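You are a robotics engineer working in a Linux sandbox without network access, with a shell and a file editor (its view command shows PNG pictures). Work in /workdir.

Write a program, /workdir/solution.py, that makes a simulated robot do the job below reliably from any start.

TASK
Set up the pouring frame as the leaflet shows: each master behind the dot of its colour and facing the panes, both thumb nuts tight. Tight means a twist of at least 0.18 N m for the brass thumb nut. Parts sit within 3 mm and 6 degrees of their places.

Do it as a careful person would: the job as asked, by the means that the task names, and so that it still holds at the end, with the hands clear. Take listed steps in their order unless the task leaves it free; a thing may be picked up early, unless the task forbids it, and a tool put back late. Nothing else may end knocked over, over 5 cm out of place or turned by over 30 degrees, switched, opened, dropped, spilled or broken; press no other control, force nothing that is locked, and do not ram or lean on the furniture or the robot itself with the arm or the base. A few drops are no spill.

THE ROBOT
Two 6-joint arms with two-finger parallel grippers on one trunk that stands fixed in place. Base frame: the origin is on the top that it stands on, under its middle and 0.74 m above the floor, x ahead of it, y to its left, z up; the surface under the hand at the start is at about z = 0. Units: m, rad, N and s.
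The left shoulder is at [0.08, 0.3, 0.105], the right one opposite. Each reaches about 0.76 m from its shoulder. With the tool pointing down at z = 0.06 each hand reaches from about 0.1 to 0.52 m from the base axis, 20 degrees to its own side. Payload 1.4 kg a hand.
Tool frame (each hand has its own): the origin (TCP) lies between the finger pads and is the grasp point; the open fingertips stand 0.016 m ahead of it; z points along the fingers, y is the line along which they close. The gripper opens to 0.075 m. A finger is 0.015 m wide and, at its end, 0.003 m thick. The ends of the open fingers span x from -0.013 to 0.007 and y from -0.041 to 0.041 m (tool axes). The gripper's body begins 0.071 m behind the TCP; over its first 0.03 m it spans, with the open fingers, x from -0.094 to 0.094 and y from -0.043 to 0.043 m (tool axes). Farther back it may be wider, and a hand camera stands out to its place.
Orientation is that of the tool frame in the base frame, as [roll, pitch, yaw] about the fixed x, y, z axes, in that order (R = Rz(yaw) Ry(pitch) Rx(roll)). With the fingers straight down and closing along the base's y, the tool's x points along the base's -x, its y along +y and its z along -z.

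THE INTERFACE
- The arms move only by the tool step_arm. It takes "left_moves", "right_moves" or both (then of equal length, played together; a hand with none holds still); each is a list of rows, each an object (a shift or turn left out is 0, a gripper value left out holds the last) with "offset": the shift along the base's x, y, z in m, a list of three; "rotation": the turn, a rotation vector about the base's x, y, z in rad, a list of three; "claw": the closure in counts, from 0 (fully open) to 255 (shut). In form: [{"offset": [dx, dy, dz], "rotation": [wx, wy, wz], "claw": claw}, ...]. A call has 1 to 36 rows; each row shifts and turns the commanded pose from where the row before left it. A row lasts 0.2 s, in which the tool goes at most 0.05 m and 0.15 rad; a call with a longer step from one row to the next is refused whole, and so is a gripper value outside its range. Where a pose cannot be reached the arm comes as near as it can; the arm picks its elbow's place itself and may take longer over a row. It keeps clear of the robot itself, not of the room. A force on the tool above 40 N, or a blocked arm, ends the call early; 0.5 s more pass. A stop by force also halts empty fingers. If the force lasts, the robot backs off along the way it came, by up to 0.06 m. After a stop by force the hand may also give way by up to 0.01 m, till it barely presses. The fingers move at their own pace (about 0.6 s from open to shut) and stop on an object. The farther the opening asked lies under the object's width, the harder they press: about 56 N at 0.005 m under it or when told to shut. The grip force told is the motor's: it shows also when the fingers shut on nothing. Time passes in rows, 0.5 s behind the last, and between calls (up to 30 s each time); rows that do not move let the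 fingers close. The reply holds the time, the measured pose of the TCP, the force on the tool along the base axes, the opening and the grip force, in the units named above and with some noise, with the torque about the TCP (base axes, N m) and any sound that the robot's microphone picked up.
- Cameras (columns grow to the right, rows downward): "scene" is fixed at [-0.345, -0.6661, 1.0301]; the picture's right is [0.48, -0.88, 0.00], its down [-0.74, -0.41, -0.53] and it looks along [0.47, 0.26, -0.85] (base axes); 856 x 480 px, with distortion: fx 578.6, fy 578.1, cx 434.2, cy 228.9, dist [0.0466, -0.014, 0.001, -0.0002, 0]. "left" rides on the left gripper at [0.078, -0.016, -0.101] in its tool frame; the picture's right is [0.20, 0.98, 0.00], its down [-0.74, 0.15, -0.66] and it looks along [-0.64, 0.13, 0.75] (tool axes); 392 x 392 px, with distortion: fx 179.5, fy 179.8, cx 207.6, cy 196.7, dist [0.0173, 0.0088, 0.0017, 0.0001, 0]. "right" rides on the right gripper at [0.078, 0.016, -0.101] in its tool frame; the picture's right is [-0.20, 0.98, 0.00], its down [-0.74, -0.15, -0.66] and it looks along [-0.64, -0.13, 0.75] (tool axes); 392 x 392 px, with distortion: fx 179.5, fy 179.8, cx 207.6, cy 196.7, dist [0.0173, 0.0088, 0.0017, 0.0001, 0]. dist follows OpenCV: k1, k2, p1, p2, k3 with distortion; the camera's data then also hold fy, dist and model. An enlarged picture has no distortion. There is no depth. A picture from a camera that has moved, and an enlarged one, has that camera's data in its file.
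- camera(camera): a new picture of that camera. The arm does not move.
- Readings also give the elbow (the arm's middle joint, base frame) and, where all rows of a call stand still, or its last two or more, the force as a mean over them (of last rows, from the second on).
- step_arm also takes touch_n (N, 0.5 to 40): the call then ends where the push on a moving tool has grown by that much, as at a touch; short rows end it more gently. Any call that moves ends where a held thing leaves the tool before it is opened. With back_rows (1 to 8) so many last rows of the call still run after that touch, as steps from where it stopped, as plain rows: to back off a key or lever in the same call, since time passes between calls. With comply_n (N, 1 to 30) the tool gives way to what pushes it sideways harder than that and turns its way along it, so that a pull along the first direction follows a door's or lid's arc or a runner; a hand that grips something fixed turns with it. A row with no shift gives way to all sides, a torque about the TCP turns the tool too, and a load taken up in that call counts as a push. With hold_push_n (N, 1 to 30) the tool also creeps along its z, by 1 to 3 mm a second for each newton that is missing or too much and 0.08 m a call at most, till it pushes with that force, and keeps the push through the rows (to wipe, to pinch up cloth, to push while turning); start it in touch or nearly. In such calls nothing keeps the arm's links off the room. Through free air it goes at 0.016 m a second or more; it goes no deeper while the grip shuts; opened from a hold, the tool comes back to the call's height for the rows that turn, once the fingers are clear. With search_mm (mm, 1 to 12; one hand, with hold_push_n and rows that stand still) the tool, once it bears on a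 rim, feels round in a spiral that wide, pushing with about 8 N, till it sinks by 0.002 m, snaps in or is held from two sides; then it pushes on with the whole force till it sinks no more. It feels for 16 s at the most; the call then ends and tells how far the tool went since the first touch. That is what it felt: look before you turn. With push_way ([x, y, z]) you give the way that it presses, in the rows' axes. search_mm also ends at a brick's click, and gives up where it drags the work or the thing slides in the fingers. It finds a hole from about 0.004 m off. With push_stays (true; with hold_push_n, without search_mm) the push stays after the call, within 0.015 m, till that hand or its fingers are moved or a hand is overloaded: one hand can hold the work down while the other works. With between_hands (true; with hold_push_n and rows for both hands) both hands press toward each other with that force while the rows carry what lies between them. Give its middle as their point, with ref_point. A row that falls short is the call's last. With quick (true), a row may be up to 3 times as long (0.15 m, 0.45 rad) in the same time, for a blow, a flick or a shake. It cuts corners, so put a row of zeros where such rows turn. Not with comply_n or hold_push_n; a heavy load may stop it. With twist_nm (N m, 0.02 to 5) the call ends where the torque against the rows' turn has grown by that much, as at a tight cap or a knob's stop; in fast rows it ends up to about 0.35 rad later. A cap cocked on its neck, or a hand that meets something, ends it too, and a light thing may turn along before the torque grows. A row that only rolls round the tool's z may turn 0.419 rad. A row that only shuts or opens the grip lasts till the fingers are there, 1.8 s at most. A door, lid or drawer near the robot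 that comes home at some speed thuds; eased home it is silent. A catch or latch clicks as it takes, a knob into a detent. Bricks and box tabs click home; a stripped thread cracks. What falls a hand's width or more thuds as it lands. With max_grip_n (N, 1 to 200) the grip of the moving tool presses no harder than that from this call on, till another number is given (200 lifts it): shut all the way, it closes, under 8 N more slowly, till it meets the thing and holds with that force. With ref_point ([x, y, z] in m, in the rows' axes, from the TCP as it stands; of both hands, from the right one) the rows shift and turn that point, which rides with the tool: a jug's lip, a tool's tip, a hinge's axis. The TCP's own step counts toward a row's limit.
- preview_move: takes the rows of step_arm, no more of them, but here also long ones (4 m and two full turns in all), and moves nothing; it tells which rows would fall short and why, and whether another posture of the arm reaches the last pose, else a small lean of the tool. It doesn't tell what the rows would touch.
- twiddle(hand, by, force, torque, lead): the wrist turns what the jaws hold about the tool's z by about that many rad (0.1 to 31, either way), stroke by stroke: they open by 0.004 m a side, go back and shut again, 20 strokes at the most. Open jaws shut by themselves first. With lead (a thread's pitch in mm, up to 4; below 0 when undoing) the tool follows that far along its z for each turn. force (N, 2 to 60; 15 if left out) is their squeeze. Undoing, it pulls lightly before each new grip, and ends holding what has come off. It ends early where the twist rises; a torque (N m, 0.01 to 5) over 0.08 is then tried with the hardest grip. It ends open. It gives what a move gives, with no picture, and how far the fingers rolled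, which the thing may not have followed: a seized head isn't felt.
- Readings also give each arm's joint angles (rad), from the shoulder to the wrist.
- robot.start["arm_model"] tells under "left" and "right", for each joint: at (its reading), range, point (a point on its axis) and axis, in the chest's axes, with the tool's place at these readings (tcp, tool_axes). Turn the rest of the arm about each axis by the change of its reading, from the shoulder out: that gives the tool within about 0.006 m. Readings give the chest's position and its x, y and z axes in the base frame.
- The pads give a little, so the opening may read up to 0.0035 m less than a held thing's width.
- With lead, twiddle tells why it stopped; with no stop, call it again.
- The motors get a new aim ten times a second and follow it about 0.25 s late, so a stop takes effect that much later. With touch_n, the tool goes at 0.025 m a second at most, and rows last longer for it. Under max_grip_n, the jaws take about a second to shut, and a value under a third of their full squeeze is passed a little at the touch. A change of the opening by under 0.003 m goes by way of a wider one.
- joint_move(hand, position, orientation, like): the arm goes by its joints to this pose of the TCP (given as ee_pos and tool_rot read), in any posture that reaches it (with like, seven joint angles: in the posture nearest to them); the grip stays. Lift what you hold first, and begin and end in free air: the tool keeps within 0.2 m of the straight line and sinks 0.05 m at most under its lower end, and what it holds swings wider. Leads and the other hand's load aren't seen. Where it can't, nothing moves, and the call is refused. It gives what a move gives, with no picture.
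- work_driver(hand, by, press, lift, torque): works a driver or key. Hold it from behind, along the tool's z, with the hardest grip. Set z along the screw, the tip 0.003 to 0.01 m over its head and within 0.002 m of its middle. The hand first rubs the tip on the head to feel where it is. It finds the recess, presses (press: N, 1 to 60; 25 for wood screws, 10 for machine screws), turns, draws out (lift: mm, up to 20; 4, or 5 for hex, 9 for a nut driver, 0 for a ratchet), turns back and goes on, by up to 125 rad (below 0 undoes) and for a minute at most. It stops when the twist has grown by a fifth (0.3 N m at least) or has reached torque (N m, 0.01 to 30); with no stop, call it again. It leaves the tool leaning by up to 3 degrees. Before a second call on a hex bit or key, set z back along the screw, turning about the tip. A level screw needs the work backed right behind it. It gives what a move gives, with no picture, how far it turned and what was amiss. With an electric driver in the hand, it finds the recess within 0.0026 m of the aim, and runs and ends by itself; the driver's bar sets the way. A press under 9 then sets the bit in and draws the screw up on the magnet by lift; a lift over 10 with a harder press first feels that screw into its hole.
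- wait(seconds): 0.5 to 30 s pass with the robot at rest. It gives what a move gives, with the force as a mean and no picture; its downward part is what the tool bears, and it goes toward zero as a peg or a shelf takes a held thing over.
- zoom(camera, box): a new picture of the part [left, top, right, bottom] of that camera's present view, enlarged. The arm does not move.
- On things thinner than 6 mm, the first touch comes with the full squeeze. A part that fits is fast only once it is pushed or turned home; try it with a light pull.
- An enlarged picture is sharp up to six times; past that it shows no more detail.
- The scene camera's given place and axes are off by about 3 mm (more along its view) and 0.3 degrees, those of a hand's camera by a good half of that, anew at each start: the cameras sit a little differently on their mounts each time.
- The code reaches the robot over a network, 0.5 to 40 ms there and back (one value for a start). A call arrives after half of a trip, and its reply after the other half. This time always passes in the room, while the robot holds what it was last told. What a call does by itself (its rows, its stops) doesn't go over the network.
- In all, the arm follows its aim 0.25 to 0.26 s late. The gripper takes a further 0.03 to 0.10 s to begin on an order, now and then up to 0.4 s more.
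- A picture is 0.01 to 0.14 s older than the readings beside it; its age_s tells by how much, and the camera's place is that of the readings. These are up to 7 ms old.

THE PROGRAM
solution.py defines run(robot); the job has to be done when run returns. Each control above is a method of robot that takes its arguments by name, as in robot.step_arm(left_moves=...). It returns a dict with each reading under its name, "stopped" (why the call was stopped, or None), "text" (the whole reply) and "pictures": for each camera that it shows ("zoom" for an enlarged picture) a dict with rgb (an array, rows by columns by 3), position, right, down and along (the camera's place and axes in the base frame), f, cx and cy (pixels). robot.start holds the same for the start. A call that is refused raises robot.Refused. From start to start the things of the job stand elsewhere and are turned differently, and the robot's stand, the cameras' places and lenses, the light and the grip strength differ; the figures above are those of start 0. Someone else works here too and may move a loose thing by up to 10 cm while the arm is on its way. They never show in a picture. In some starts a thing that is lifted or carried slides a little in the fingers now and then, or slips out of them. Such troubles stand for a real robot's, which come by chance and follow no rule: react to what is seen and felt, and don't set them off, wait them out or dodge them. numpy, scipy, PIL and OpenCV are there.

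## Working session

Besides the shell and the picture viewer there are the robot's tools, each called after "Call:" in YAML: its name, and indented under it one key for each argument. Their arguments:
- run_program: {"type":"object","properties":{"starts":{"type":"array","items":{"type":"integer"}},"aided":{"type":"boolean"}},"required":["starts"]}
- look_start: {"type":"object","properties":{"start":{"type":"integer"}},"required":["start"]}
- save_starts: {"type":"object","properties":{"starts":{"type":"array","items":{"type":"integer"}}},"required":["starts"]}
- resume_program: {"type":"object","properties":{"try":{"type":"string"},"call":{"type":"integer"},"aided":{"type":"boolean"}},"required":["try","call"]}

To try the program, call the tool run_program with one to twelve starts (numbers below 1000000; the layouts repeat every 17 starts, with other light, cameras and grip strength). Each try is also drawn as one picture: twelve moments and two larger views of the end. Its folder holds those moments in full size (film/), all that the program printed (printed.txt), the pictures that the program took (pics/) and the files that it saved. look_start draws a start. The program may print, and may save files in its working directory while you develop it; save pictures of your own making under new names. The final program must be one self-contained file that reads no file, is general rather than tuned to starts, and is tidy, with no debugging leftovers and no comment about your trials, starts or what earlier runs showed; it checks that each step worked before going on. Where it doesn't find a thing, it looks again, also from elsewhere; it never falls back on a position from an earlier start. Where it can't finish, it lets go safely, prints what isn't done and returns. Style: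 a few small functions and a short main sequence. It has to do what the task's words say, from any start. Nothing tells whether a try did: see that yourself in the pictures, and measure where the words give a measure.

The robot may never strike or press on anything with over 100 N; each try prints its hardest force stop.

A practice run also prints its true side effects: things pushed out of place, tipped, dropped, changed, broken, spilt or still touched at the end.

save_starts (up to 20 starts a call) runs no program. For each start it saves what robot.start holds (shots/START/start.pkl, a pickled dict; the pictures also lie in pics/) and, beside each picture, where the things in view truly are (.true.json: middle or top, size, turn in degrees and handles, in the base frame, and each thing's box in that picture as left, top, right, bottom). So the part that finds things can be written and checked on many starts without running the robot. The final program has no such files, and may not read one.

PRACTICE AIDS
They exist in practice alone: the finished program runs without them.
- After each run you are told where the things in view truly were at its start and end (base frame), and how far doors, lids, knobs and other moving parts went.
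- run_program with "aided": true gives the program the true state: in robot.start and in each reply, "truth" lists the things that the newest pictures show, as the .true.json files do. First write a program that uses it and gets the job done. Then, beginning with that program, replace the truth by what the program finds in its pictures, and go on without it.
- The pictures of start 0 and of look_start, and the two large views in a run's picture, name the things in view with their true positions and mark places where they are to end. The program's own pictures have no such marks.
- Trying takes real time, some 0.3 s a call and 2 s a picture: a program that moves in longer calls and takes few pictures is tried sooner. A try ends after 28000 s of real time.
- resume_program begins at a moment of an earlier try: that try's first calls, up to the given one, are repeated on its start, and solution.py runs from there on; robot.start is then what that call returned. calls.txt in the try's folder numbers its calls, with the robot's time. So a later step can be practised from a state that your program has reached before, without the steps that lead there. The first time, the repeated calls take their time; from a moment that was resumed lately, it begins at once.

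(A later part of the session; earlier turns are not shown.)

```bash
cd /workdir; cat dev/a_geom.py dev/b_vision.py
```

```text
"""Sets up the pouring frame: formers, masters, dividers, panes, top plate and thumb nuts."""
import copy
import itertools

import cv2
import numpy as np
from numpy.linalg import inv, norm
from scipy.optimize import least_squares, linear_sum_assignment
from scipy.spatial import ConvexHull
from scipy.spatial.transform import Rotation

MM = 0.001
DEG = np.pi / 180
UP = np.array([0.0, 0.0, 1.0])


class Trouble(Exception):
    """A step did not work; the text says why."""


# ---------------------------------------------------------------- poses

def unit(v):
    return np.asarray(v, float) / norm(v)


def turn(vector):
    return cv2.Rodrigues(np.asarray(vector, float))[0]


def turn_vector(matrix):
    return Rotation.from_matrix(matrix).as_rotvec()


def pose(rot=np.eye(3), pos=(0, 0, 0)):
    T = np.tile(np.eye(4), np.broadcast_shapes(np.shape(rot)[:-2], np.shape(pos)[:-1]) + (1, 1))
    T[..., :3, :3], T[..., :3, 3] = rot, pos
    return T


def shift(x=0.0, y=0.0, z=0.0):
    return pose(pos=np.stack(np.broadcast_arrays(x, y, z), -1))


def flat(x, y, yaw=0.0, z=0.0):
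    return pose(turn(UP * yaw), (x, y, z))


def yaw_of(T):
    return np.arctan2(T[1, 0] - T[0, 1], T[0, 0] + T[1, 1])


def level(T, z=0.0):
    """The same place and heading, upright at that height."""
    return flat(T[0, 3], T[1, 3], yaw_of(T), z)


def tilt_of(T):
    return np.arccos(np.clip(T[2, 2], -1, 1))


def swung(T, centre, axis, degrees):
    """T turned by each of these angles about an axis through the centre."""
    return [pose(turn(np.asarray(axis) * a * DEG), centre) @ shift(*-np.asarray(centre)) @ T for a in degrees]


def act(T, points):
    return np.asarray(points) @ np.swapaxes(T[..., :3, :3], -1, -2) + (T[:, None, :3, 3] if T.ndim > 2 else T[:3, 3])


def nudge(T, x):
    """T turned by x[:3] and shifted by x[3:], in its own axes."""
    return T @ pose(turn(x[:3]), x[3:])


def offset(A, B):
    """The nudge that takes A to B."""
    D = inv(A) @ B
    return np.concatenate([turn_vector(D[..., :3, :3]), D[..., :3, 3]], -1)


def adjoint(T):
    """Maps a nudge of (A @ T) to the same nudge of A."""
    R = T[:3, :3]
    return np.block([[R, np.zeros((3, 3))], [np.cross(T[:3, 3], R.T).T, R]])


def spread(degrees, millimetres):
    """Covariance of a nudge."""
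    return np.diag(np.r_[np.ones(3) * degrees * DEG, np.ones(3) * millimetres * MM] ** 2)


# ---------------------------------------------------------------- shapes (built from mm)

def box(xs, ys, zs):
    return np.array(list(itertools.product(xs, ys, zs))) * MM


def outline(corners, z):
    return np.c_[np.array(corners, float), np.full(len(corners), z)] * MM


def ring(radius, z, x=0, y=0, n=24):
    a = np.arange(n) * 2 * np.pi / n
    return outline(np.c_[x + radius * np.cos(a), y + radius * np.sin(a)], z)


def rect(hx, hy, z, x=0, y=0):
    return outline([(x - hx, y - hy), (x + hx, y - hy), (x + hx, y + hy), (x - hx, y + hy)], z)


def lathe(profile, x=0, y=0, n=24):
    return np.vstack([ring(r, z, x, y, n) for r, z in profile])


def face(points, x):
    """Points (y, z) on an upright face."""
    return np.c_[np.broadcast_to(x, len(points)), points] * MM


def disc(radius, z):
    return ring(radius, 0, 0, z)[:, :2] / MM


def slab(points, x):
    return np.vstack([face(points, x), face(points, -x)])


class Block:
    """A convex solid."""

    def __init__(self, points):
        hull = ConvexHull(points)
        eq = hull.equations
        self.points, self.planes = points, np.unique(eq.round(7), axis=0)
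        self.edges = np.array([np.r_[points[np.delete(face, k)].ravel(), eq[i], eq[j]]
                               for i, face in enumerate(hull.simplices) for k, j in enumerate(hull.neighbors[i])
                               if j > i and eq[i, :3] @ eq[j, :3] < 0.99999])

    def seen_edges(self, eye):
        """Its outline and the sharp edges that face the eye."""
        E = self.edges
        a, b = E[:, 6:9] @ eye + E[:, 9] > 0, E[:, 10:13] @ eye + E[:, 13] > 0
        return E[(a != b) | (a & b & ((E[:, 6:9] * E[:, 10:13]).sum(1) < 0.5)), :6]

    def hides(self, points, eye, grow):
        a = points @ self.planes[:, :3].T + self.planes[:, 3] - grow
        b = self.planes[:, :3] @ eye + self.planes[:, 3] - grow
        t = a / np.where(np.abs(a - b) < 1e-12, 1e-12, a - b)
        return np.where(a > 0, np.where(b > 0, 2, t), 0).max(1) < np.where((b > 0) & (a <= 0), t, 1).min(1)

    def skin(self, step):
        """Points about step apart all over its surface."""
        cloud = []
        for a, b, c in self.points[ConvexHull(self.points).simplices]:
            n = int(max(norm(b - a), norm(c - a)) / step * 1.5) + 1
            u, v = np.mgrid[:n + 1, :n + 1].reshape(2, -1, 1) / n
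            cloud.append((a + u * (b - a) + v * (c - a))[(u + v)[:, 0] <= 1.0001])
        cloud = np.vstack([self.points] + cloud)
        return cloud[np.unique(np.round(cloud / step), axis=0, return_index=True)[1]]


class Shape:
    """What a thing looks like: outlined solids (clear ones hide nothing), closed loops, open lines, and covers that only hide."""

    def __init__(self, solids=(), loops=(), lines=(), covers=(), clear=False):
        self.solids, covers = [Block(s) for s in solids], [Block(c) for c in covers]
        self.blocks, self.hiders = (self.solids, covers) if clear else (self.solids + covers,) * 2
        self.lines = np.vstack([np.zeros((0, 6))] + [np.c_[p, np.roll(p, -1, 0)] for p in loops]
                               + [np.c_[p[:-1], p[1:]] for p in lines])
        self.points = np.vstack([self.lines[:, :3]] + [b.points for b in self.blocks])
        self.length = np.ptp(self.points, axis=0).max()
        self.skin = np.vstack([b.skin(max(4 * MM, self.length / 16)) for b in self.blocks] or [self.points])
        self.middle = self.skin.mean(0)
        self.boxes = [box(*zip(b.points.min(0) / MM, b.points.max(0) / MM)) for b in self.blocks]

    def joined(self, parts):
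        """One shape of this and of the parts that stand in it."""
        whole = copy.copy(self)
        for part in parts:
            blocks = [Block(act(part.anchor, solid.points)) for solid in part.shape.solids]
            whole.solids, whole.hiders = whole.solids + blocks, whole.hiders + blocks * bool(part.shape.hiders)
            whole.points = np.vstack([whole.points, act(part.anchor, part.shape.points)])
        return whole

    def resting(self, x, y, floor, tilt, roll=0):
        """Its pose when it lies on the floor, so much tilted and rolled, with its middle over x, y."""
        T = pose(turn([0, tilt * DEG, 0]) @ turn(UP * roll * DEG)) @ shift(*-self.middle)
        return shift(x, y, floor - act(T, self.points)[:, 2].min()) @ T


# ---------------------------------------------------------------- pictures

class View:
    """An undistorted picture. Poses named C are in its camera's axes."""

    def __init__(self, picture):
        self.rgb, self.f = picture["rgb"], picture["f"]
        self.centre = np.array([picture["cx"], picture["cy"]])
        u, _, v = np.linalg.svd(np.column_stack([picture["right"], picture["down"], picture["along"]]))
        self.T = pose(u @ v, picture["position"])
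        self.tone = cv2.GaussianBlur(np.sqrt(self.rgb.astype(np.float32) / 255 + 0.02), (0, 0), 0.8)
        self.screens = []

    def pixels(self, points):
        return self.centre + self.f * points[..., :2] / np.maximum(points[..., 2:], 1e-3)

    def rays(self, uv):
        return np.concatenate([(uv - self.centre) / self.f, np.ones_like(uv[..., :1])], -1)

    def inside(self, uv):
        return ((uv > 3) & (uv < np.array(self.rgb.shape[1::-1]) - 4)).all(-1)

    def overlaps(self, points):
        uv = self.pixels(points)
        return (uv.max(0) > 0).all() and (uv.min(0) < self.rgb.shape[1::-1]).all()

    def read(self, image, uv):
        uv = uv.astype(np.float32)
        return cv2.remap(image, uv[..., 0], uv[..., 1], cv2.INTER_LINEAR, borderMode=cv2.BORDER_REPLICATE)

    def samples(self, shape, C, step=5):
        """Points along the visible edges of a shape: (points, their pixels, the edges' normals there)."""
        eye = inv(C)[:3, 3]
        E = np.vstack([shape.lines] + [s.seen_edges(eye) for s in shape.solids])
        a, b = act(C, E[:, :3]), act(C, E[:, 3:])
        length = np.minimum(norm(self.pixels(a) - self.pixels(b), axis=1), 2000)
        ends = np.r_[0, np.cumsum(length)]
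        t = np.arange(step / 2, ends[-1], step)
        k = np.searchsorted(ends, t, "right") - 1
        along = E[k, 3:] - E[k, :3]
        points = E[k, :3] + ((t - ends[k]) / length[k])[:, None] * along
        keep = self.inside(self.pixels(act(C, points))) & (act(C, points)[:, 2] > 0.02)
        points, along = points[keep], along[keep]
        for other, D, grow in [(shape, C, -0.4 * MM)] + self.screens:
            for block in other.hiders:
                keep = ~block.hides(act(inv(D) @ C, points), inv(D)[:3, 3], grow)
                points, along = points[keep], along[keep]
        uv = self.pixels(act(C, points))
        d = self.pixels(act(C, points + 1e-3 * along)) - uv
        return points, uv, d[:, ::-1] * [1, -1] / (norm(d, axis=1)[:, None] + 1e-12)

    def nearest_edges(self, uv, normals, reach):
        """How far along each normal the likeliest edge lies, and how strong it is."""
        t = np.arange(-reach - 1, reach + 1.01, 0.5)
        line = uv[:, None] + t[None, :, None] * normals[:, None]
        beside = (normals[:, ::-1] * [1, -1])[:, None]
        profile = sum(self.read(self.tone, line + k * beside) for k in (-1, 0, 1)) / 3
        slope, t = norm(profile[:, 2:] - profile[:, :-2], axis=2), t[2:-2]
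        before, here, after = slope[:, :-2], slope[:, 1:-1], slope[:, 2:]
        merit = np.where((here >= after) & (here > before), np.sqrt(here) * np.exp(-0.5 * (t / (0.6 * reach)) ** 2), 0)
        k = np.arange(len(uv)), merit.argmax(1)
        bend = np.minimum(before[k] - 2 * here[k] + after[k], -1e-9)
        found = merit[k] > 0
        return np.where(found, t[k[1]] + 0.25 * (before[k] - after[k]) / bend, 0), here[k] * found


def pixel_rates(view, C, points, directions):
    """How fast each point's pixel moves in its direction as C is nudged."""
    Q = act(C, points)
    g = np.c_[directions, -(directions * Q[:, :2]).sum(1) / Q[:, 2]] * (view.f / Q[:, 2:]) @ C[:3, :3]
    return np.c_[np.cross(points, g), g]


def slide_into_place(view, shape, starts, reach, doubt):
    """Slides each start pose over the picture by up to reach (m); gives the best start and its likeliest slid pose."""
    reach = reach * view.f / norm(act(starts[0], shape.middle))
    k = max(1.0, reach / 25)
    small = cv2.resize(view.tone, None, fx=1 / k, fy=1 / k, interpolation=cv2.INTER_AREA)
    gx, gy, r = cv2.Sobel(small, -1, 1, 0) / 8, cv2.Sobel(small, -1, 0, 1) / 8, int(reach / k) + 1
    maps = []
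    for a in np.arange(8) * np.pi / 8:
        across = norm(gx * np.cos(a) + gy * np.sin(a), axis=2)
        lengthwise = norm(gy * np.cos(a) - gx * np.sin(a), axis=2)
        maps.append(np.pad(cv2.GaussianBlur(np.tanh((across - lengthwise) / 0.02).astype(np.float32), (0, 0), 1), r + 2))
    start, best, most = starts[0], starts[0], -1.0
    for C in starts:
        points, uv, normals = view.samples(shape, C, 3 * k)
        if len(points) < 8:
            continue
        score = np.zeros((2 * r + 1, 2 * r + 1), np.float32)
        sectors = np.round(np.arctan2(normals[:, 1], normals[:, 0]) * 8 / np.pi).astype(int) % 8
        for (x, y), sector in zip(((uv + 0.5) / k).astype(int) + 2, sectors):
            score += maps[sector][y:y + 2 * r + 1, x:x + 2 * r + 1]
        if score.max() / np.sqrt(len(uv)) > most:
            most = score.max() / np.sqrt(len(uv))
            y, x = np.unravel_index(score.argmax(), score.shape)
            start, best, middle = C, C, points.mean(0)
            goal = view.pixels(act(C, middle)) + k * np.array([x - r, y - r])
            for _ in range(3):
                J = pixel_rates(view, best, np.array([middle, middle]), np.eye(2))
                best = nudge(best, doubt @ J.T @ np.linalg.solve(J @ doubt @ J.T, goal - view.pixels(act(best, middle))))
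    return start, best


def fit_edges(views, shape, C, expected, doubt, reaches=(8, 6, 4, 3, 2.5, 2)):
    """Refines C on the edges, given an expected pose and its covariance: (C, information, share of edges met).

    In that share, the edges across a long thing count as much as those along it."""
    prior = inv(doubt)
    for reach in reaches:
        matches = []
        for view in views:
            points, uv, normals = view.samples(shape, C)
            if len(points):
                along, strength = view.nearest_edges(uv, normals, reach)
                matches.append((view, points, uv + along[:, None] * normals, normals, np.clip(strength / 0.03, 0, 1)))
        if sum(len(m[1]) for m in matches) < 12:
            return C, np.zeros((6, 6)), 0.0
        for _ in range(3):
            info, pull, met = np.zeros((6, 6)), -prior @ offset(expected, C), []
            for view, points, found, normals, trust in matches:
                miss = ((found - view.pixels(act(C, points))) * normals).sum(1)
                J = pixel_rates(view, C, points, normals)
                weight = 0.5 * trust * (trust > 0.25) / (1 + (miss / (0.25 * reach)) ** 2)
                info += J.T @ (J * weight[:, None])
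                pull += J.T @ (weight * miss)
                met.append((trust > 0.25) & (np.abs(miss) < 1.0))
            C = nudge(C, np.linalg.solve(info + prior, pull))
    normals = np.vstack([m[3] for m in matches])
    shares = (normals @ np.linalg.eigh(normals.T @ normals)[1]) ** 2 + 0.02
    return C, info, (np.concatenate(met) @ shares / shares.sum(0)).mean()
```

```bash
cd /workdir; cat dev/c_shapes.py dev/d_kin.py dev/e_arm.py
```

```text
CELLS, WALLS, GROOVES, STUDS = (75, 25, -25, -75), (50, 0, -50), (14.4, -14.4), (109, -109)
DOTS, DECK, PILLAR_TOP, PLATE_TOP, THREAD_TOP, STUD_TOP = -31, 16, 86, 96, 101.5, 112
MASTER_HOLES, DIVIDER_SLOTS, PANE_SLOTS = (66, 22, -22, -66), (-55, 0, 55), (-20.8, 20.8)


def frame_shape():
    loops = [ring(7, DECK, DOTS, y) for y in CELLS] + [ring(5.35, DECK, 0, y) for y in CELLS]
    loops += [rect(13.4, 4.4, DECK, 0, y) for y in WALLS]
    half = [(21.7, 118.9), (21.7, 97.2), (18.2, 97.2), (18.2, 105.4), (10.6, 105.4), (10.6, 97.2)]
    lines, covers = [], []
    for s in (1, -1):
        loops += [outline([(x, s * y) for x, y in half + [(-x, y) for x, y in half[::-1]]], 85.8),
                  ring(2, STUD_TOP, 0, s * 109, 12)]
        lines += [box([x], [s * y], (18, 85)) for x in (-21.8, 21.8) for y in (97.1, 119)]
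        covers += [box((-21.7, 21.7), (s * 97.2, s * 118.9), (DECK, 85.8)), lathe([(3, 86), (3, 111.5)], 0, s * 109, 8)]
    return Shape([box((-41.7, 41.7), (-127.8, 127.8), (0, 15.7))], loops, lines, covers)


def master_shapes():
    stem = lathe([(1.5, 0), (2, 0.6), (2, 18)], n=8)
    band = [np.vstack([slab(disc(11.1, 28.7), 4.4), slab(disc(11.55, 28.7), 2.4)]), stem]
    rim, bore = disc(11.8, 28.7), disc(8.9, 28.7)
    thick, inner = (np.interp(p[:, 1], (17.4, 28.7, 40), (2.3, 2.1, 5)) for p in (rim, bore))
    signet = [np.vstack([slab(rim, thick), box((-4.2, 4.2), (-5.2, 5.2), [41.2])]), stem]
    stone = [slab(disc(11.1, 28.7), 2), lathe([(2.8, 39.3), (5.15, 45.5), (3.8, 47)], n=8), stem]
    a = np.linspace(-1.4, 2.3, 12)
    lobes = [np.r_[np.c_[6.4 + 6.5 * np.sin(a), 32.3 + 6.5 * np.cos(a)], [(1.1, 18)]] * (s, 1) for s in (1, -1)]
    return {"gold": Shape(band, [face(disc(9.8, 28.7), x) for x in (-4.4, 4.4)]),
            "silver": Shape(signet, [face(bore, inner), face(bore, -inner)]),
            "copper": Shape(stone, [face(disc(9.75, 28.7), x) for x in (-2, 2)]),
            "teal": Shape([stem], lines=[face(lobe, x) for lobe in lobes for x in (-2.95, 2.95)],
                          covers=[slab(np.r_[lobe, [(0, 18)]], 2.95) for lobe in lobes])}


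FRAME, MASTERS = frame_shape(), master_shapes()
FORMER = Shape([lathe([(3.3, 0), (4, 0.7), (4, 7)]), lathe([(7.95, 6.9), (7.95, 15.9), (4.85, 22)])], [ring(3.53, 22)])
NUT = Shape([lathe([(8, 0), (8, 6)]), lathe([(12.9, 5.9), (12.9, 14.9), (12.15, 16)])], [ring(3.3, 16), ring(12.15, 16)])
DIVIDER = Shape([box((-2.75, 2.75), (-11.8, 11.8), (0.2, 79.8))])
PANE = Shape([box((-1.8, 1.8), (-102.8, 102.8), (0.2, 69.8))], clear=True)
PLATE = Shape([box((-21.7, 21.7), (-118.7, 118.7), (0.2, 9.75))],
              [rect(10, 17, 10, 0, y) for y in CELLS] + [ring(3.45, 10, 0, y) for y in STUDS], clear=True,
              covers=[box(xs, ys, (0.2, 9.75)) for xs, ys in [((s * 10, s * 21.7), (-92, 92)) for s in (1, -1)]
                      + [((-21.7, 21.7), ys) for ys in ((-118.7, -92), (-58, -42), (-8, 8), (42, 58), (92, 118.7))]])
MASTER_BOARD = Shape([box((-45.9, 45.9), (-90, 90), (0, 13.9))],
                     [ring(r, 14, x, y) for y in MASTER_HOLES for x, r in ((-24.2, 4.6), (24.2, 3.2))])
DIVIDER_BOARD = Shape([box((-84.9, 84.9), (-27.85, 27.85), (0, 14.9))])
PANE_BOARD = Shape([box((-36.85, 36.85), (-110.9, 110.9), (0, 14.9))])
BOARDS = {"master board": MASTER_BOARD, "divider board": DIVIDER_BOARD, "pane board": PANE_BOARD}

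FINGER = Shape(covers=[np.vstack([box((x, 6.2), (0, t), [z]) for x, t, z in rows]) for rows in (
    [(-5.5, 2.6, 15.5), (-29.3, 7.4, -12.1), (-38.4, 11.8, -22.6)],
    [(-38.4, 11.8, -22.6), (-64, 20, -41), (-93, 25, -51), (-93, 28, -62)])])
FINGER_EDGE = np.array([(6.15, 52.71, -30.84), (6.19, 44.89, -12.12), (6.24, 40.06, 14.46), (6.24, 37.5, 14.46),
                        (-6.44, 37.5, 14.18), (-38.41, 38.88, -22.59)]) * MM
OPEN_FINGERS = Shape(lines=[FINGER_EDGE, FINGER_EDGE * [1, -1, 1]])


# ---------------------------------------------------------------- how each kind of part is handled

PINCH = shift(z=11 * MM)
FLATWISE, STEEP = (0, 0, 90), (60, 75, 90, 105, 120)


def grips(width, floor, closing="y", lean=30, places=(0,), cost=0.0):
    """Ways to hold a part across its width, the fingertips down to floor: (tool pose on the part, width, cost)."""
    ways = []
    for a, along in itertools.product(np.arange(-lean, lean + 1, 7.5) * DEG, places):
        spot = shift(along * MM, 0, (floor + 4.5 * np.cos(a) + 6 * abs(np.sin(a))) * MM)
        tool = flat(0, 0, np.pi / 2 if closing == "x" else 0) @ spot @ pose(turn([0, np.pi + a, 0])) @ inv(PINCH)
        ways.append((tool, width * MM, cost + a ** 2 + (along / 50) ** 2))
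    return ways


def all_round(width, waist, closing=(0, 0, 0), angles=np.arange(0, 181, 7.5)):
    """Ways to hold a fallen part across its waist, at these angles to its axis; where it lies low, with the pads' end
    or corner. The fingers close along its y, turned by the closing angles."""
    centre = pose(turn(np.array(closing) * DEG), UP * waist * MM)
    spots = [(0, 0), (0, 1.5), (0, 3)] + [(s * x, z) for s in (1, -1) for x, z in ((2, 1.5), (3.5, 2.5), (4.5, 3.3))]
    return [(centre @ pose(turn([0, np.pi + a * DEG, 0]) @ turn(UP * flip)) @ inv(PINCH @ shift(x * MM, 0, z * MM)),
             width * MM, abs(x) + 2 * z) for a in angles for flip in (0, np.pi) for x, z in spots]


def master(name, ways, width, waist, thickness, rest):
    """A master that has fallen is held across its ring, either way, or is moved by its stem."""
    rescues = all_round(width, waist) + all_round(thickness, waist, FLATWISE) + all_round(4, 7, angles=STEEP)
    rescues += [way for a in (50, -50) for way in all_round(23, waist, (a, 0, 0), STEEP)] * (name != "teal")
    return Kind(MASTERS[name], 9, 2, ways, (rest,), rescues)


class Kind:
    """sink: how far it goes into its place; turns: in how many ways it can be turned there; rests: the tilts at which
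    it can lie on the table; rescues: its grips when it has fallen over."""

    def __init__(self, shape, sink, turns, ways, rests=(), rescues=()):
        self.shape, self.sink, self.grips, self.rests, self.rescues = shape, sink * MM, ways, rests, rescues or ways
        self.turns = np.array([flat(0, 0, 2 * np.pi * k / turns) for k in range(turns)])
        self.round, small = turns > 2, shape.points.max() < 0.05
        # A round part can be taken a little askew: it comes straight between the pads.
        sways = swung(np.eye(4), act(ways[0][0], PINCH[:3, 3]), (1, 0, 0), (0, -15, 15) if self.round else (0,))
        self.approaches = np.vstack([self.turns @ sway for sway in sways])
        self.play = (spread((1.5, 1.5, 5), 0.7) if self.round else spread((3, 3, 5), 0.5) if small
                     else spread((0.7, 1.5, 0.4), (0.5, 1, 0.5)))
        self.slack = spread((0.7, 0.15, 0.5), (0.2, 0.4, 0.2)) if shape is PANE else spread((0.7, 2, 0.5), (1.5, 0.4, 1.5))


KINDS = {
    "former": Kind(FORMER, 7, 24, grips(16, 8.5, lean=45), (0, 50, 90, 117, 180), all_round(16, 12) + all_round(22, 11, (90, 0, 0), STEEP)),
    "gold": master("gold", grips(9, 27, "x", 45) + grips(23, 23, cost=1), 23, 28.7, 9, 90),
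    "silver": master("silver", grips(11, 28, "x", 45) + grips(23, 23, cost=1), 23, 28.7, 8, 87),
    "copper": master("copper", grips(10, 35, "x", 45, cost=1) + grips(22, 23), 22, 28.7, 6, 86),
    "teal": master("teal", grips(6, 25, "x", 45) + grips(26, 27, cost=1), 26, 32.3, 6, 90),
    "divider": Kind(DIVIDER, 10, 2, grips(6, 62, "x", 45) + grips(24, 64, lean=45, cost=8), (0, 90),
                    all_round(24, 70) + all_round(6, 70, FLATWISE) + all_round(24, 40, angles=STEEP) + all_round(24, 10, angles=STEEP)),
    "pane": Kind(PANE, 70, 2, grips(4, 57, "x", 45, (-75, -68, -32, -25, -18, 18, 25, 32, 68, 75))),
    "plate": Kind(PLATE, 26, 2, grips(44, 1.8, "x", places=(-25, 0, 25)), (0,)),
    "nut": Kind(NUT, 10.5, 24, grips(26, 4), (0, 50, 90, 104, 180), all_round(26, 11)),
}
COUNTS = {"former": 4, "divider": 3, "pane": 2, "nut": 2}


# ---------------------------------------------------------------- the arm's geometry, from its own base

BASES = {"left": np.array([0.06, 0.3, 0.0]), "right": np.array([0.06, -0.3, 0.0])}
UPPER_ARM, FOREARM, CRANK, WRIST, SHOULDER_OUT, SHOULDER_UP = 0.264, 0.2522, 0.2405, 0.074, 0.02, 0.105
PALM_TO_TCP = np.array([0.044, 0.0, 0.1661])
LOWEST = np.array([-2.583, -1.536, CRANK + 0.25, -1.536, -1.535, -2.059])
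HIGHEST = np.array([2.583, 2.059, 3.054, 1.536, 1.535, 2.059])
MASSES = np.array([1.3, 1.0, 0.45, 0.35, 0.7])


def forward(q):
    """For joint angles (..., 6): the tool's pose, the places of four joints from the shoulder on, and their axes."""
    a = np.moveaxis(np.asarray(q, float), -1, 0)[..., None]
    out = np.concatenate([np.cos(a[0]), np.sin(a[0]), 0 * a[0]], -1)
    across = np.cross(UP, out)
    upper, fore, last = (np.sin(b) * out + np.cos(b) * UP for b in (a[1], a[1] + a[2] - CRANK, a[1] + a[2] + a[3]))
    places = np.cumsum([SHOULDER_OUT * out + SHOULDER_UP * UP, UPPER_ARM * upper, FOREARM * fore, WRIST * last], 0)
    normal = np.cross(across, last)
    z = np.cos(a[4]) * last - np.sin(a[4]) * across
    x = np.cos(a[5]) * normal + np.sin(a[5]) * np.cross(z, normal)
    R = np.stack([x, np.cross(z, x), z], -1)
    return pose(R, places[3] + R @ PALM_TO_TCP), places, (across, across, across, normal)


def inverse(T):
    """Joint angles for tool poses; a pose out of reach gives a straight elbow."""
    R = T[..., :3, :3]
    palm = T[..., :3, 3] - R @ PALM_TO_TCP
    yaw = np.arctan2(palm[..., 1], palm[..., 0])
    c, s = np.cos(yaw)[..., None], np.sin(yaw)[..., None]
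    out, across, up = c * R[..., 0, :] + s * R[..., 1, :], c * R[..., 1, :] - s * R[..., 0, :], R[..., 2, :]
    pitch = np.arctan2(out[..., 2], up[..., 2]) % (2 * np.pi)
    normal = np.cos(pitch)[..., None] * out - np.sin(pitch)[..., None] * up
    r = np.hypot(palm[..., 0], palm[..., 1]) - WRIST * np.sin(pitch) - SHOULDER_OUT
    h = palm[..., 2] - WRIST * np.cos(pitch) - SHOULDER_UP
    bend = np.arccos(np.clip((r * r + h * h - UPPER_ARM ** 2 - FOREARM ** 2) / (2 * UPPER_ARM * FOREARM), -1, 1))
    lift = np.arctan2(r, h) - np.arctan2(FOREARM * np.sin(bend), UPPER_ARM + FOREARM * np.cos(bend))
    return np.stack([yaw, lift, bend + CRANK, pitch - lift - bend - CRANK, -np.arcsin(np.clip(across[..., 2], -1, 1)),
                     np.arctan2(-normal[..., 1], normal[..., 0])], -1)


def leeway(q):
    """How far the joints are from their nearest limit."""
    return np.minimum(q - LOWEST, HIGHEST - q).min(-1)


def gravity_torques(q):
    T, places, axes = forward(q)
    centres = [*(places[:-1] + places[1:]) / 2, places[3], T[..., :3, 3] + T[..., :3, :3] @ (-0.039, 0, -0.096)]
    levers = [sum(m * (c - place) for m, c in zip(MASSES[k:], centres[k:])) for k, place in enumerate(places)]
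    return np.stack([9.81 * (np.cross(UP, lever) * axis).sum(-1) for lever, axis in zip(levers, axes)], -1)


class Calibration:
    """Where the tool truly is at given readings: joint offsets, flex under gravity, and a tilt and shift of the base."""

    USUAL = np.r_[np.zeros(6), np.array([0.05, 0.05, 0.3, 0.8, 0, -0.5]) * DEG, np.zeros(9)]
    SIZES = np.r_[np.array([3, 1, 1.5, 3, 2, 2, 0.03, 0.1, 0.2, 0.4, 0.3, 0.5]) * DEG, np.array([20, 20, 8]) * MM,
                  np.full(3, 0.2 * DEG), np.full(3, 0.5 * MM)]

    def __init__(self, base):
        self.base, self.sightings = base, []
        self.adopt(np.zeros(len(self.SIZES)))

    def adopt(self, x):
        self.x, e = x, self.USUAL + x * self.SIZES
        self.offsets, self.flex = e[:6], e[6:10]
        self.stand, self.hand = pose(turn([*e[10:12], 0]), self.base + e[12:15]), nudge(np.eye(4), e[15:])

    def bend(self, q):
        return self.offsets + (self.flex * gravity_torques(q)) @ np.eye(6)[1:5]

    def tool(self, q):
        return self.stand @ forward(q + self.bend(q))[0] @ self.hand

    def joints(self, T):
        q = inverse(inv(self.stand) @ T @ inv(self.hand))
        return q - self.bend(q - self.bend(q))

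    def learn(self, q, T, doubt):
        """Takes in that the tool was seen at T, with that covariance, while the joints read q."""
        self.sightings.append((q, T, np.linalg.cholesky(inv(doubt + spread(0.15, 0.7))).T))
        self.refit()

    def refit(self):
        qs, Ts, weights = (np.array(column) for column in zip(*self.sightings))

        def misses(x):
            self.adopt(x)
            return np.r_[(weights @ offset(Ts, self.tool(qs))[..., None]).ravel(), x]

        self.adopt(least_squares(misses, self.x, loss="soft_l1", f_scale=2, max_nfev=8).x)


# ---------------------------------------------------------------- cameras and arms

MOUNTS = {"left": pose(turn([-0.59938, -0.48795, 1.30454]), (0.07772, -0.016, -0.10148)),
          "right": pose(turn([-0.51501, -0.63291, 1.69051]), (0.07733, 0.01608, -0.1011))}
FULLY_OPEN = 0.075


class Camera:
    """The fixed camera."""

    doubt = spread(0.3, 3)

    def __init__(self, robot, name):
        self.robot, self.name, self.wide = robot, name, View(robot.start["pictures"][name])

    @property
    def pose(self):
        return self.wide.T

    @property
    def eye(self):
        return self.pose

    def screens(self):
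        return []

    def view(self, points=None, margin=0.0):
        """A new picture, enlarged round the points (base frame); None where they are out of sight."""
        size = np.array(self.wide.rgb.shape[1::-1])
        low, high = np.zeros(2), size
        if points is not None:
            points = act(inv(self.eye), points)
            uv, scale = self.wide.pixels(points), self.wide.f / np.median(norm(points, axis=1))
            low, high = np.maximum(uv.min(0) - margin * scale, 0), np.minimum(uv.max(0) + margin * scale, size)
            if (high - low).min() < 4:
                return None
            half = np.minimum(np.maximum(high - low, size * max(1 / 6, scale * MM / 4)), size) / 2
            middle = np.clip((low + high) / 2, half, size - half)
            low, high = middle - half, middle + half
        reply = self.robot.zoom(camera=self.name, box=[int(round(v)) for v in (*low, *high)])
        return View(reply["pictures"]["zoom"])


class Arm(Camera):
    """One arm with its hand camera. Its pose is the tool's true pose, as far as that is known."""

    known = sure = True

    def __init__(self, robot, name):
        super().__init__(robot, name)
        self.truth, self.mount, self.load, self.mishaps = Calibration(BASES[name]), MOUNTS[name], None, []
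        self.note(robot.start)
        self.aim, self.fell_short = self.read, False

    @property
    def pose(self):
        return self.truth.tool(self.q)

    @property
    def eye(self):
        return self.pose @ self.mount

    @property
    def doubt(self):
        count = len(self.truth.sightings)
        return spread(4, 15) if count == 0 else spread(1.5, 8) if count < 4 else spread(0.4, 3)

    def screens(self):
        return [(FINGER, self.pose @ np.diag([1, s, 1, 1]) @ shift(y=self.width / 2)) for s in (1, -1)]

    def note(self, reply):
        turned = Rotation.from_euler("xyz", reply[self.name + "_tool_rot"]).as_matrix()
        self.read = pose(turned, reply[self.name + "_ee_pos"] - BASES[self.name])
        self.q, self.width, self.reply = inverse(self.read), reply[self.name + "_gripper_width"], reply

    def send(self, rows, **options):
        """Plays the rows; False where a call ended early."""
        for k in range(0, len(rows), 36):
            try:
                self.note(self.robot.step_arm(**{self.name + "_moves": rows[k:k + 36]}, **options))
            except self.robot.Refused as refusal:
                self.aim = self.read
                raise Trouble("a move was refused (%s)" % refusal)
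            self.fell_short = any("out of reach" in key for key in self.reply)
            if self.reply["stopped"] or self.fell_short:
                self.aim = self.read
                break
        if self.load and (self.width < 1.5 * MM or "left the tool" in (self.reply["stopped"] or "")):
            part, self.load = self.load, None
            part.lose()
            raise Trouble("the %s slipped out of the fingers" % part.name)
        return not (self.reply["stopped"] or self.fell_short)

    def follow(self, path, pace=0.04, trust=1.0, **options):
        """Goes through the joint angles, in straight lines; trust is the share of the last miss to make up for."""
        poses = [nudge(self.aim, trust * offset(self.aim, self.read)), *forward(np.atleast_2d(path))[0]]
        steps = offset(np.array(poses[:-1]), np.array(poses[1:]))
        lengths = np.maximum(norm(steps[:, :3], axis=1) / (2.6 * pace), norm(steps[:, 3:], axis=1) / pace) + 1e-6
        ends = np.r_[0, np.cumsum(lengths)]
        t = np.linspace(0, 1, int(ends[-1] * 1.25) + 2)
        marks = np.interp(t - 0.25 * np.sin(2 * np.pi * t) / (2 * np.pi), ends / ends[-1], np.arange(len(ends)))
        legs = np.minimum(marks.astype(int), len(steps) - 1)
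        stops = [nudge(poses[k], (m - k) * steps[k]) for m, k in zip(marks, legs)]
        self.aim = stops[-1]
        return self.send([{"offset": (B - A)[:3, 3].tolist(), "rotation": turn_vector(B[:3, :3] @ A[:3, :3].T).tolist()}
                          for A, B in zip(stops, stops[1:])], **options)

    def glide(self, T, pace=0.02, trust=0.6, **options):
        return self.follow(self.truth.joints(T), pace, trust, **options)

    def settle(self, T, tolerance=1 * MM):
        """Goes straight to T and corrects until the tool is there."""
        first = 0.6 if norm(offset(self.aim, self.read)[3:]) < 3 * MM else 1.0
        for trust in (first, 0.7, 0.6, 0.5, 0.5, 0.4, 0.4, 0.4, 0.3, 0.3):
            self.glide(T, trust=trust)
            miss = offset(T, self.pose)
            if norm(miss[3:]) < tolerance and norm(miss[:3]) < tolerance * 8:
                break
        return norm(miss[3:]) < tolerance + 2 * MM

    def set_jaws(self, width):
        self.send([{"claw": int(round(255 * np.clip(1 - width / FULLY_OPEN, 0, 1)))}])

    def shut_on(self, width):
        """Shuts the fingers; tells whether they hold something of that width."""
        self.set_jaws(0)
        return max(width - 5 * MM, 1.5 * MM) < self.width < width + 3 * MM
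```

```bash
cd /workdir; cat dev/f_sight.py dev/g_plan.py
```

```text
# ---------------------------------------------------------------- looking

SURE, LIKELY, SEEN = 0.8, 0.68, 0.55


class Thing:
    """Its seat is its last measured pose on its holder (a thing, an arm, or None for the table), its anchor the
    seat that it should have, met how well it matched when it was found, and near where it was lost from view."""

    def __init__(self, name, shape):
        self.name, self.shape, self.met = name, shape, 0.0
        self.holder = self.seat = self.anchor = self.near = None

    @property
    def known(self):
        return self.seat is not None and (self.holder is None or self.holder.known)

    @property
    def sure(self):
        return self.holder.sure if self.holder else self.met >= SURE

    @property
    def fallen(self):
        return self.holder is None and tilt_of(self.seat) > 20 * DEG

    @property
    def ground(self):
        return np.eye(4) if self.holder is None else self.holder.pose

    @property
    def pose(self):
        return self.ground @ self.seat

    def put(self, seat, holder=None):
        self.holder, self.seat, self.anchor = holder, seat, seat

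    def seen_at(self, T):
        self.seat = inv(self.ground) @ T

    def mistrust(self):
        self.near, self.met = act(self.pose, self.shape.middle) * (1, 1, 0), 0.0

    def lose(self):
        self.mistrust()
        self.put(None)


class Part(Thing):
    """home: its place on a board, if it has one; haunts: the places into which it may have slid when it is lost."""

    def __init__(self, name):
        super().__init__(name, KINDS[name].shape)
        self.kind, self.home, self.haunts, self.slack, self.tight = KINDS[name], None, [], None, False

    @property
    def approaches(self):
        return self.kind.turns if self.fallen else self.kind.approaches

    @property
    def grips(self):
        return self.kind.rescues if self.fallen else self.kind.grips

    def lodge(self, seat, board):
        self.home = Place(board, seat, 11 * MM)
        self.put(seat, board)


class Place(Thing):
    """A seat for a part; sink is how far the part goes in there."""

    def __init__(self, holder, seat, sink):
        super().__init__("place", None)
        self.put(seat, holder)
        self.sink = sink


def seen_from(A, B, doubt):
    """A covariance of the pose A as one of the pose B, where both are one body."""
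    J = adjoint(inv(B) @ A)
    return J @ doubt @ J.T


def lying_doubt(shape, T, degrees, millimetres):
    """Covariance of a pose on the table, from the doubts in roll, tilt and heading and in the place of its middle."""
    degrees = (0.7, 0.7, degrees) if tilt_of(T) < 20 * DEG else (1, 1.5 * degrees, 2 * degrees)
    return seen_from(pose(turn(UP * yaw_of(T)), act(T, shape.middle)), T, spread(degrees, (millimetres, millimetres, 1.2)))


def loose_doubt(shape, degrees, millimetres):
    """Covariance of a pose that may be off in any way."""
    return seen_from(shift(*shape.middle), np.eye(4), spread(degrees, millimetres))


def match(camera, shape, guesses, doubt, reach=0.0, screens=(), views=None):
    """Fits a shape near the best of the guessed poses in a new picture: (pose, information, share of its edges met)."""
    eye = camera.eye
    views = [v for v in views or [camera.view(act(guesses[0], shape.points), reach + 4 * MM)] if v]
    if not views:
        return guesses[0], np.zeros((6, 6)), 0.0
    for view in views:
        view.screens = [(s, inv(eye) @ T, 1 * MM) for s, T in camera.screens() + list(screens)
                        if view.overlaps(act(inv(eye) @ T, s.points))]
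    starts = [inv(eye) @ guess for guess in guesses]
    trials = [slide_into_place(views[0], shape, starts, reach, doubt)] if reach else zip(starts, starts)
    fits = [fit_edges(views, shape, C, expected, doubt) for expected, C in trials]
    if reach and 0.4 < fits[0][2] < 0.9:
        C = slide_into_place(views[0], shape, [fits[0][0]], 0.7 * reach, doubt)[1]
        fits.append(fit_edges(views, shape, C, trials[0][0], doubt))
    C, info, met = max(fits, key=lambda fit: fit[2])
    return eye @ C, info, met


def find_mount(arm, views):
    """Finds how the camera sits on the hand from the outline of the open fingers."""
    C, doubt = inv(MOUNTS[arm.name]), seen_from(MOUNTS[arm.name], np.eye(4), spread(0.15, 1.7))
    slid = slide_into_place(views[0], OPEN_FINGERS, [C], 5 * MM, doubt)[1]
    C, _, met = fit_edges(views, OPEN_FINGERS, slid, C, doubt)
    if met > 0.5:
        arm.mount = inv(C)


def is_sighted(room, arm, thing, again=False):
    """Measures the frame or a board from this hand. As they lie flat and stay put, that also teaches the arm its errors."""
    astray = spread((0, 0, 0.15), (1, 1, 0)) if thing is room.frame else spread((0, 0, 1.5), (7, 7, 0))
    guess, doubt = thing.anchor, seen_from(arm.pose, thing.anchor, arm.doubt) + astray
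    if again:
        guess, doubt = thing.pose, seen_from(arm.pose, thing.pose, spread(0.25, 1.2))
    sizes = np.sqrt(np.diag(doubt))
    swings = np.array((0,) if sizes[2] < DEG else (0, -0.75, 0.75, -1.5, 1.5)) * sizes[2] / DEG
    T, info, met = match(arm, thing.shape.joined(room.riders(thing)), swung(guess, guess[:3, 3], UP, swings),
                         doubt, 2.5 * sizes[3:].max(), room.screens(thing))
    if met > SEEN:
        C = inv(arm.eye) @ T
        tool = thing.anchor @ inv(C) @ inv(arm.mount)
        arm.truth.learn(arm.q, tool, seen_from(thing.anchor, tool, inv(info + inv(spread(20, 100))) + astray))
        thing.seen_at(arm.eye @ C)
    if met > SURE and thing is not room.frame:
        thing.anchor, thing.met = level(thing.pose), met
    return met > SEEN


def sight(room, arm, thing):
    if not is_sighted(room, arm, thing):
        thing.mistrust()
        raise Trouble("the %s is not where it was seen" % thing.name)


def is_seen(room, arm, part, reach):
    """Measures a part where it should be; False where it is not seen there."""
    if part.holder and not is_sighted(room, arm, part.holder):
        return False
    guess, doubt = part.ground @ part.anchor, part.kind.play
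    if part.holder:
        reach = 4 * MM * (part.name in MASTERS)
    else:
        doubt = lying_doubt(part.shape, guess, 3, reach / MM)
    T, _, met = match(arm, part.shape, [guess], doubt, reach, room.screens(part))
    if met > SEEN:
        part.seen_at(T)
        if part.holder is None:
            part.anchor = T if part.fallen else level(T, guess[2, 3])
    return met > SEEN


def locate(room, arm, part, again):
    """Measures a part that is to be picked. On a board, the board tells its place and the grip tells if it is there."""
    if part.holder:
        if not (again and is_sighted(room, arm, part.holder, again)):
            sight(room, arm, part.holder)
        part.seat = part.anchor
    elif not is_seen(room, arm, part, (5 if again or part.fallen else 20) * MM):
        part.lose()
        raise Trouble("the %s is not where it was seen" % part.name)


def locate_load(room, arm):
    """Measures how the part sits between the fingers; where it fits poorly, searches for how it has slid."""
    part = arm.load
    guess, pinch, screens = arm.pose @ part.anchor, arm.pose @ PINCH, room.screens(part)
    views = [arm.view(act(guess, part.shape.points), 8 * MM)]
    T, _, met = match(arm, part.shape, [guess], seen_from(pinch, guess, part.slack), 0, screens, views)
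    if 0 < met < 0.75 and part.shape is not PANE:
        doubt = seen_from(pinch, guess, spread((0.7, 6, 0.5), (5, 0.4, 5)) + part.slack)
        swings = swung(guess, pinch[:3, 3], pinch[:3, 1], (0, -4, 4, -8, 8, -13, 13))
        slid, _, better = match(arm, part.shape, swings, doubt, 10 * MM, screens, views)
        if better > max(met + 0.12, SURE):
            T, met, part.anchor = slid, better, inv(arm.pose) @ slid
    if met > 0.45:
        part.seen_at(T)


def in_plane(pinch, A, B):
    """The slide between the pads that comes nearest to taking a part from the pose A to the pose B."""
    return nudge(PINCH, offset(pinch, B @ inv(A) @ pinch) * (0, 1, 0, 1, 0, 1)) @ inv(PINCH)


def height_error(room, arm, part):
    """How far a part on the frame is seen above where it should be."""
    guess = part.ground @ part.anchor
    T, _, met = match(arm, part.shape, [guess], spread(1, (0.5, 0.5, 3)), 6 * MM, room.screens(part))
    return (T - guess)[2, 3] if met > 0.5 else np.inf


# ---------------------------------------------------------------- keeping clear, choosing grips and routes

def padded(points, pad):
    return np.c_[points, np.broadcast_to(pad, len(points))]


def hand_points():
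    """Points on one finger and on the rest of the hand, each with the room it needs."""
    finger = np.vstack([FINGER.blocks[0].skin(4 * MM), FINGER.blocks[1].skin(11 * MM)])
    body = [box((-94, 6), (-43, 43), (-62, -90)), np.r_[box([6], (-25, 25), (-78, -90)), box([94], (-28, 28), (-94, -120))]]
    return (padded(finger, np.clip(-0.06 * finger[:, 2], 0, None)),
            np.vstack([padded(Block(b).skin(16 * MM), 7 * MM) for b in body]
                      + [padded(box([-44], [0], (-110, -140)), 42 * MM)]))


FINGER_POINTS, BODY_POINTS = hand_points()
BODY_CORNERS = BODY_POINTS[ConvexHull(BODY_POINTS[:, :3]).vertices, :3]
TABLE = box((-900, 900), (-1500, 1500), (-900, 0))
POLE = [box((-200, 65), (-75, 75), (0, 80)), box((-200, 30), (-110, 110), (80, 200)),
        box((-300, -20), (-200, 200), (200, 600))]
ARM_BASE = [box((-55, 55), (-55, 55), (0, 140)), box((-45, 45), (-110, 110), (0, 60))]
LINK, HAND = box((-75, 75), (-75, 75), (-20, 320)), box((-100, 100), (-50, 50), (-220, 16))
PARKED = {"left": np.array([1.9, -0.3, 1.8, 1.2, 0, 0]), "right": np.array([-1.9, -0.3, 1.8, 1.2, 0, 0])}
CARRYING = np.array([(-0.1, 1.45, 1.2), (-0.4, 1.6, 1.3), (0.0, 1.2, 1.2), (-0.6, 1.6, 1.35)])


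def box_gaps(points, pads, boxes):
    """For sets of points (N, P, 3): the least distance from each set to each box (pose, corners), up to 4 cm."""
    gaps = np.full((len(points), len(boxes)), 0.04)
    low, high = (points - pads[:, None]).min(1), (points + pads[:, None]).max(1)
    points = np.moveaxis(points, 2, 0).astype(np.float32)
    for k, (T, corners) in enumerate(boxes):
        extent = act(T, corners)
        near = ((low < extent.max(0) + 0.04) & (high > extent.min(0) - 0.04)).all(1)
        if near.any():
            B = inv(T @ shift(*(corners.min(0) + corners.max(0)) / 2)).astype(np.float32)
            out = np.abs(np.tensordot(B[:3, :3], points[:, near], 1) + B[:3, 3, None, None])
            out -= np.ptp(corners, axis=0)[:, None, None] / 2
            gaps[near, k] = np.minimum((out.max(0) - pads).min(1), 0.04)
    return gaps


def arm_boxes(arm):
    """An arm's links and hand as boxes: it stays where it is while it holds something, and else it is parked."""
    q = arm.q if arm.load else PARKED[arm.name]
    links = [pose(turn(UP * q[0]) @ turn([0, pitch, 0]), place) for pitch, place in zip((q[1], q[1] + q[2] - CRANK), forward(q)[1])]
    return [(arm.truth.stand @ T, LINK) for T in links] + [(arm.truth.tool(q), HAND)]


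class Room:
    """The things found so far, and what else the arms must keep clear of."""

    def __init__(self, robot):
        self.scene, self.arms = Camera(robot, "scene"), [Arm(robot, name) for name in BASES]
        self.frame = Thing("frame", FRAME)
        self.things = [self.frame] + [Thing(name, shape) for name, shape in BOARDS.items()]
        self.things += [Part(name) for name in KINDS for _ in range(COUNTS.get(name, 1))]
        for name, slots, z in (("divider", DIVIDER_SLOTS, 4), ("pane", PANE_SLOTS, 5)):
            for part, x in zip(self.named(name), slots):
                part.lodge(shift(x * MM, 0, z * MM), self.named(name + " board")[0])
        for name, y in zip(MASTERS, MASTER_HOLES):
            self.named(name)[0].lodge(shift(24.2 * MM, y * MM, 5 * MM), self.named("master board")[0])
        self.back, self.dots, self.green = 0.44, [], 0.0

    def named(self, name):
        return [t for t in self.things if t.name == name]

    def others(self, *left_out):
        return [t for t in self.things if t.known and t not in left_out]

    def is_free(self, place):
        return not any(t.holder is place.holder and norm((t.anchor - place.seat)[:3, 3]) < 6 * MM for t in self.others())

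    def slabs_under(self, point, margin):
        """Those of the frame, the boards and the loose plate that lie at that place."""
        return [t for t in self.others() if t.name in SLAB_TINTS and t.holder is None
                and (np.abs(act(inv(t.pose), point))[:2] < t.shape.points.max(0)[:2] + margin).all()]

    def floors(self, point):
        """The heights on which something may lie at that place."""
        return [0.0] + [t.shape.solids[0].points[:, 2].max() for t in self.slabs_under(point, 8 * MM)]

    def riders(self, thing):
        """The dividers or panes that stand in a board; they count to its outline."""
        return [t for t in self.things if t.holder is thing and thing.name == t.name + " board"]

    def screens(self, thing, T=None):
        """The shapes and poses of the known things that may hide this one, were it at T."""
        return [(t.shape, T @ t.seat if t.holder is thing and T is not None else t.pose)
                for t in self.others(thing, *self.riders(thing)) if t.sure or t.holder is thing]

    def other_arm(self, arm):
        return self.arms[1 - self.arms.index(arm)]

    def nearest_arm(self, point):
        return min(self.arms, key=lambda arm: norm(point - BASES[arm.name]))

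    def gaps(self, arm, q, width, load=None, left_out=None):
        """For joint angles (N, 6): the arm's distances to all things, and how far it reaches behind the work."""
        jaws = [(FINGER_POINTS + (0, width / 2, 0, 0)) * (1, s, 1, 1) for s in (1, -1)]
        cloud = np.vstack(jaws + [BODY_POINTS] + ([] if load is None else [padded(act(load.seat, load.shape.skin), 0)]))
        joints = act(arm.truth.stand, forward(q)[1])
        points = np.concatenate([act(arm.truth.tool(q), cloud[:, :3]), np.swapaxes(joints[1:], 0, 1)], 1)
        pads = np.r_[cloud[:, 3], 0.055, 0.05, 0.045]
        boxes = [(np.eye(4), corners) for corners in [TABLE] + POLE] + arm_boxes(self.other_arm(arm))
        boxes += [(a.truth.stand, corners) for a in self.arms for corners in ARM_BASE]
        boxes += [(t.pose, corners) for t in self.others(arm.load, left_out) for corners in t.shape.boxes]
        upper, hand = (joints[1] - joints[0])[:, None], points[:, :-3:7] - joints[0][:, None]
        along = np.clip((hand * upper).sum(2, keepdims=True) / UPPER_ARM ** 2, 0, 1)
        own = (norm(hand - along * upper, axis=2) - pads[:-3:7]).min(1) - 0.045
        behind = (points[..., 0] + pads - 0.25 * points[..., 2]).max(1) - self.back
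        return np.c_[box_gaps(points, pads, boxes), own], behind

    def costs(self, arm, poses, rise, width, part, margin=2 * MM):
        """How awkward it is to stand at each tool pose and to rise from there; infinite where the margin is lacking."""
        T = poses.reshape(-1, 4, 4)
        cost, low = np.full(len(T), np.inf), act(T, BODY_CORNERS)[..., 2].min(1)
        ok = np.flatnonzero((low > 0) & (T[:, 2, 2] < 0))
        q = arm.truth.joints(T[ok])
        spare = np.minimum(leeway(q), leeway(arm.truth.joints(shift(z=rise) @ T[ok]))) - 0.05
        within = np.flatnonzero(spare > 20 * margin - 0.04)
        for k in (within[first:first + 300] for first in range(0, len(within), 300)):
            gaps, behind = self.gaps(arm, q[k], width, left_out=part)
            cost[ok[k]] = (np.where(gaps > margin - 1.7 * MM, 8 * np.exp(-gaps / (2.5 * MM)), np.inf).sum(1)
                           + 3 * np.exp(-spare[k] / 0.07) + np.logaddexp(0, behind / (8 * MM))
                           + np.logaddexp(0, (0.05 - low[ok[k]]) / (10 * MM)))
        for mishap in arm.mishaps:
            cost[ok] += 8 * np.exp(-norm((q - mishap) * (3, 3, 3, 2, 2, 0.7), axis=1) ** 2)
        return cost.reshape(poses.shape[:-2])

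    def clear_above(self, arm, T, least, width):
        """Joint angles straight above T, at least that high, where the hand and its load are well clear."""
        heights = least + np.arange(12) * 0.01
        q = arm.truth.joints(shift(z=heights) @ T)
        gaps = self.gaps(arm, q, width, arm.load)[0].min(1)
        merit = np.minimum(gaps, 0.025) - 0.05 * heights
        return q[np.where(np.minimum.accumulate(leeway(q)) > 0.05, merit, -1 - heights).argmax()]

    def way(self, arm, corners):
        """A way through these joint angles: (its cost, its corners, its points, their distances to all things)."""
        path = np.vstack([np.linspace(a, b, int(norm((b - a) * (2, 2, 2, 1, 1, 1)) / 0.07) + 2)[1:]
                          for a, b in zip(corners, corners[1:])])
        gaps, behind = self.gaps(arm, path, arm.width, arm.load)
        risk = 10 * np.exp(-gaps.min(1) / (5 * MM)) + 0.3 * np.logaddexp(0, behind / (8 * MM))
        return risk.sum() + 0.02 * len(path), corners, path, gaps.min(1)

    def route(self, arm, goal):
        """A clear way to the goal, lifted towards a carrying posture as needed, and the pace for each of its points."""
        ends, rng = np.array([arm.q, goal]), np.random.default_rng(0)
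        best = self.way(arm, ends[[0, 0, 1, 1]])
        for share, posture in itertools.product((0.3, 0.6, 1), CARRYING) if best[3].min() < 0.03 else ():
            lifted = ends + share * (np.c_[ends[:, 0], [posture] * 2, (0, 0), ends[:, 5]] - ends)
            best = min(best, self.way(arm, [arm.q, *lifted, goal]), key=lambda way: way[0])
        for _ in range(60):
            if best[3].min() > min(0.02, best[3][0] - 2 * MM, best[3][-1] - 2 * MM):
                break
            varied = np.clip(best[1][1:3] + rng.normal(0, 0.2, (2, 6)) * (rng.random((2, 6)) < 0.4), LOWEST + 0.1, HIGHEST - 0.1)
            best = min(best, self.way(arm, [arm.q, *varied, goal]), key=lambda way: way[0])
        if best[3].min() < min(0, best[3][0] - 1 * MM, best[3][-1] - 1 * MM):
            raise Trouble("no clear way for the %s arm" % arm.name)
        return best[2], np.clip(best[3], 0.008, 0.04)
```

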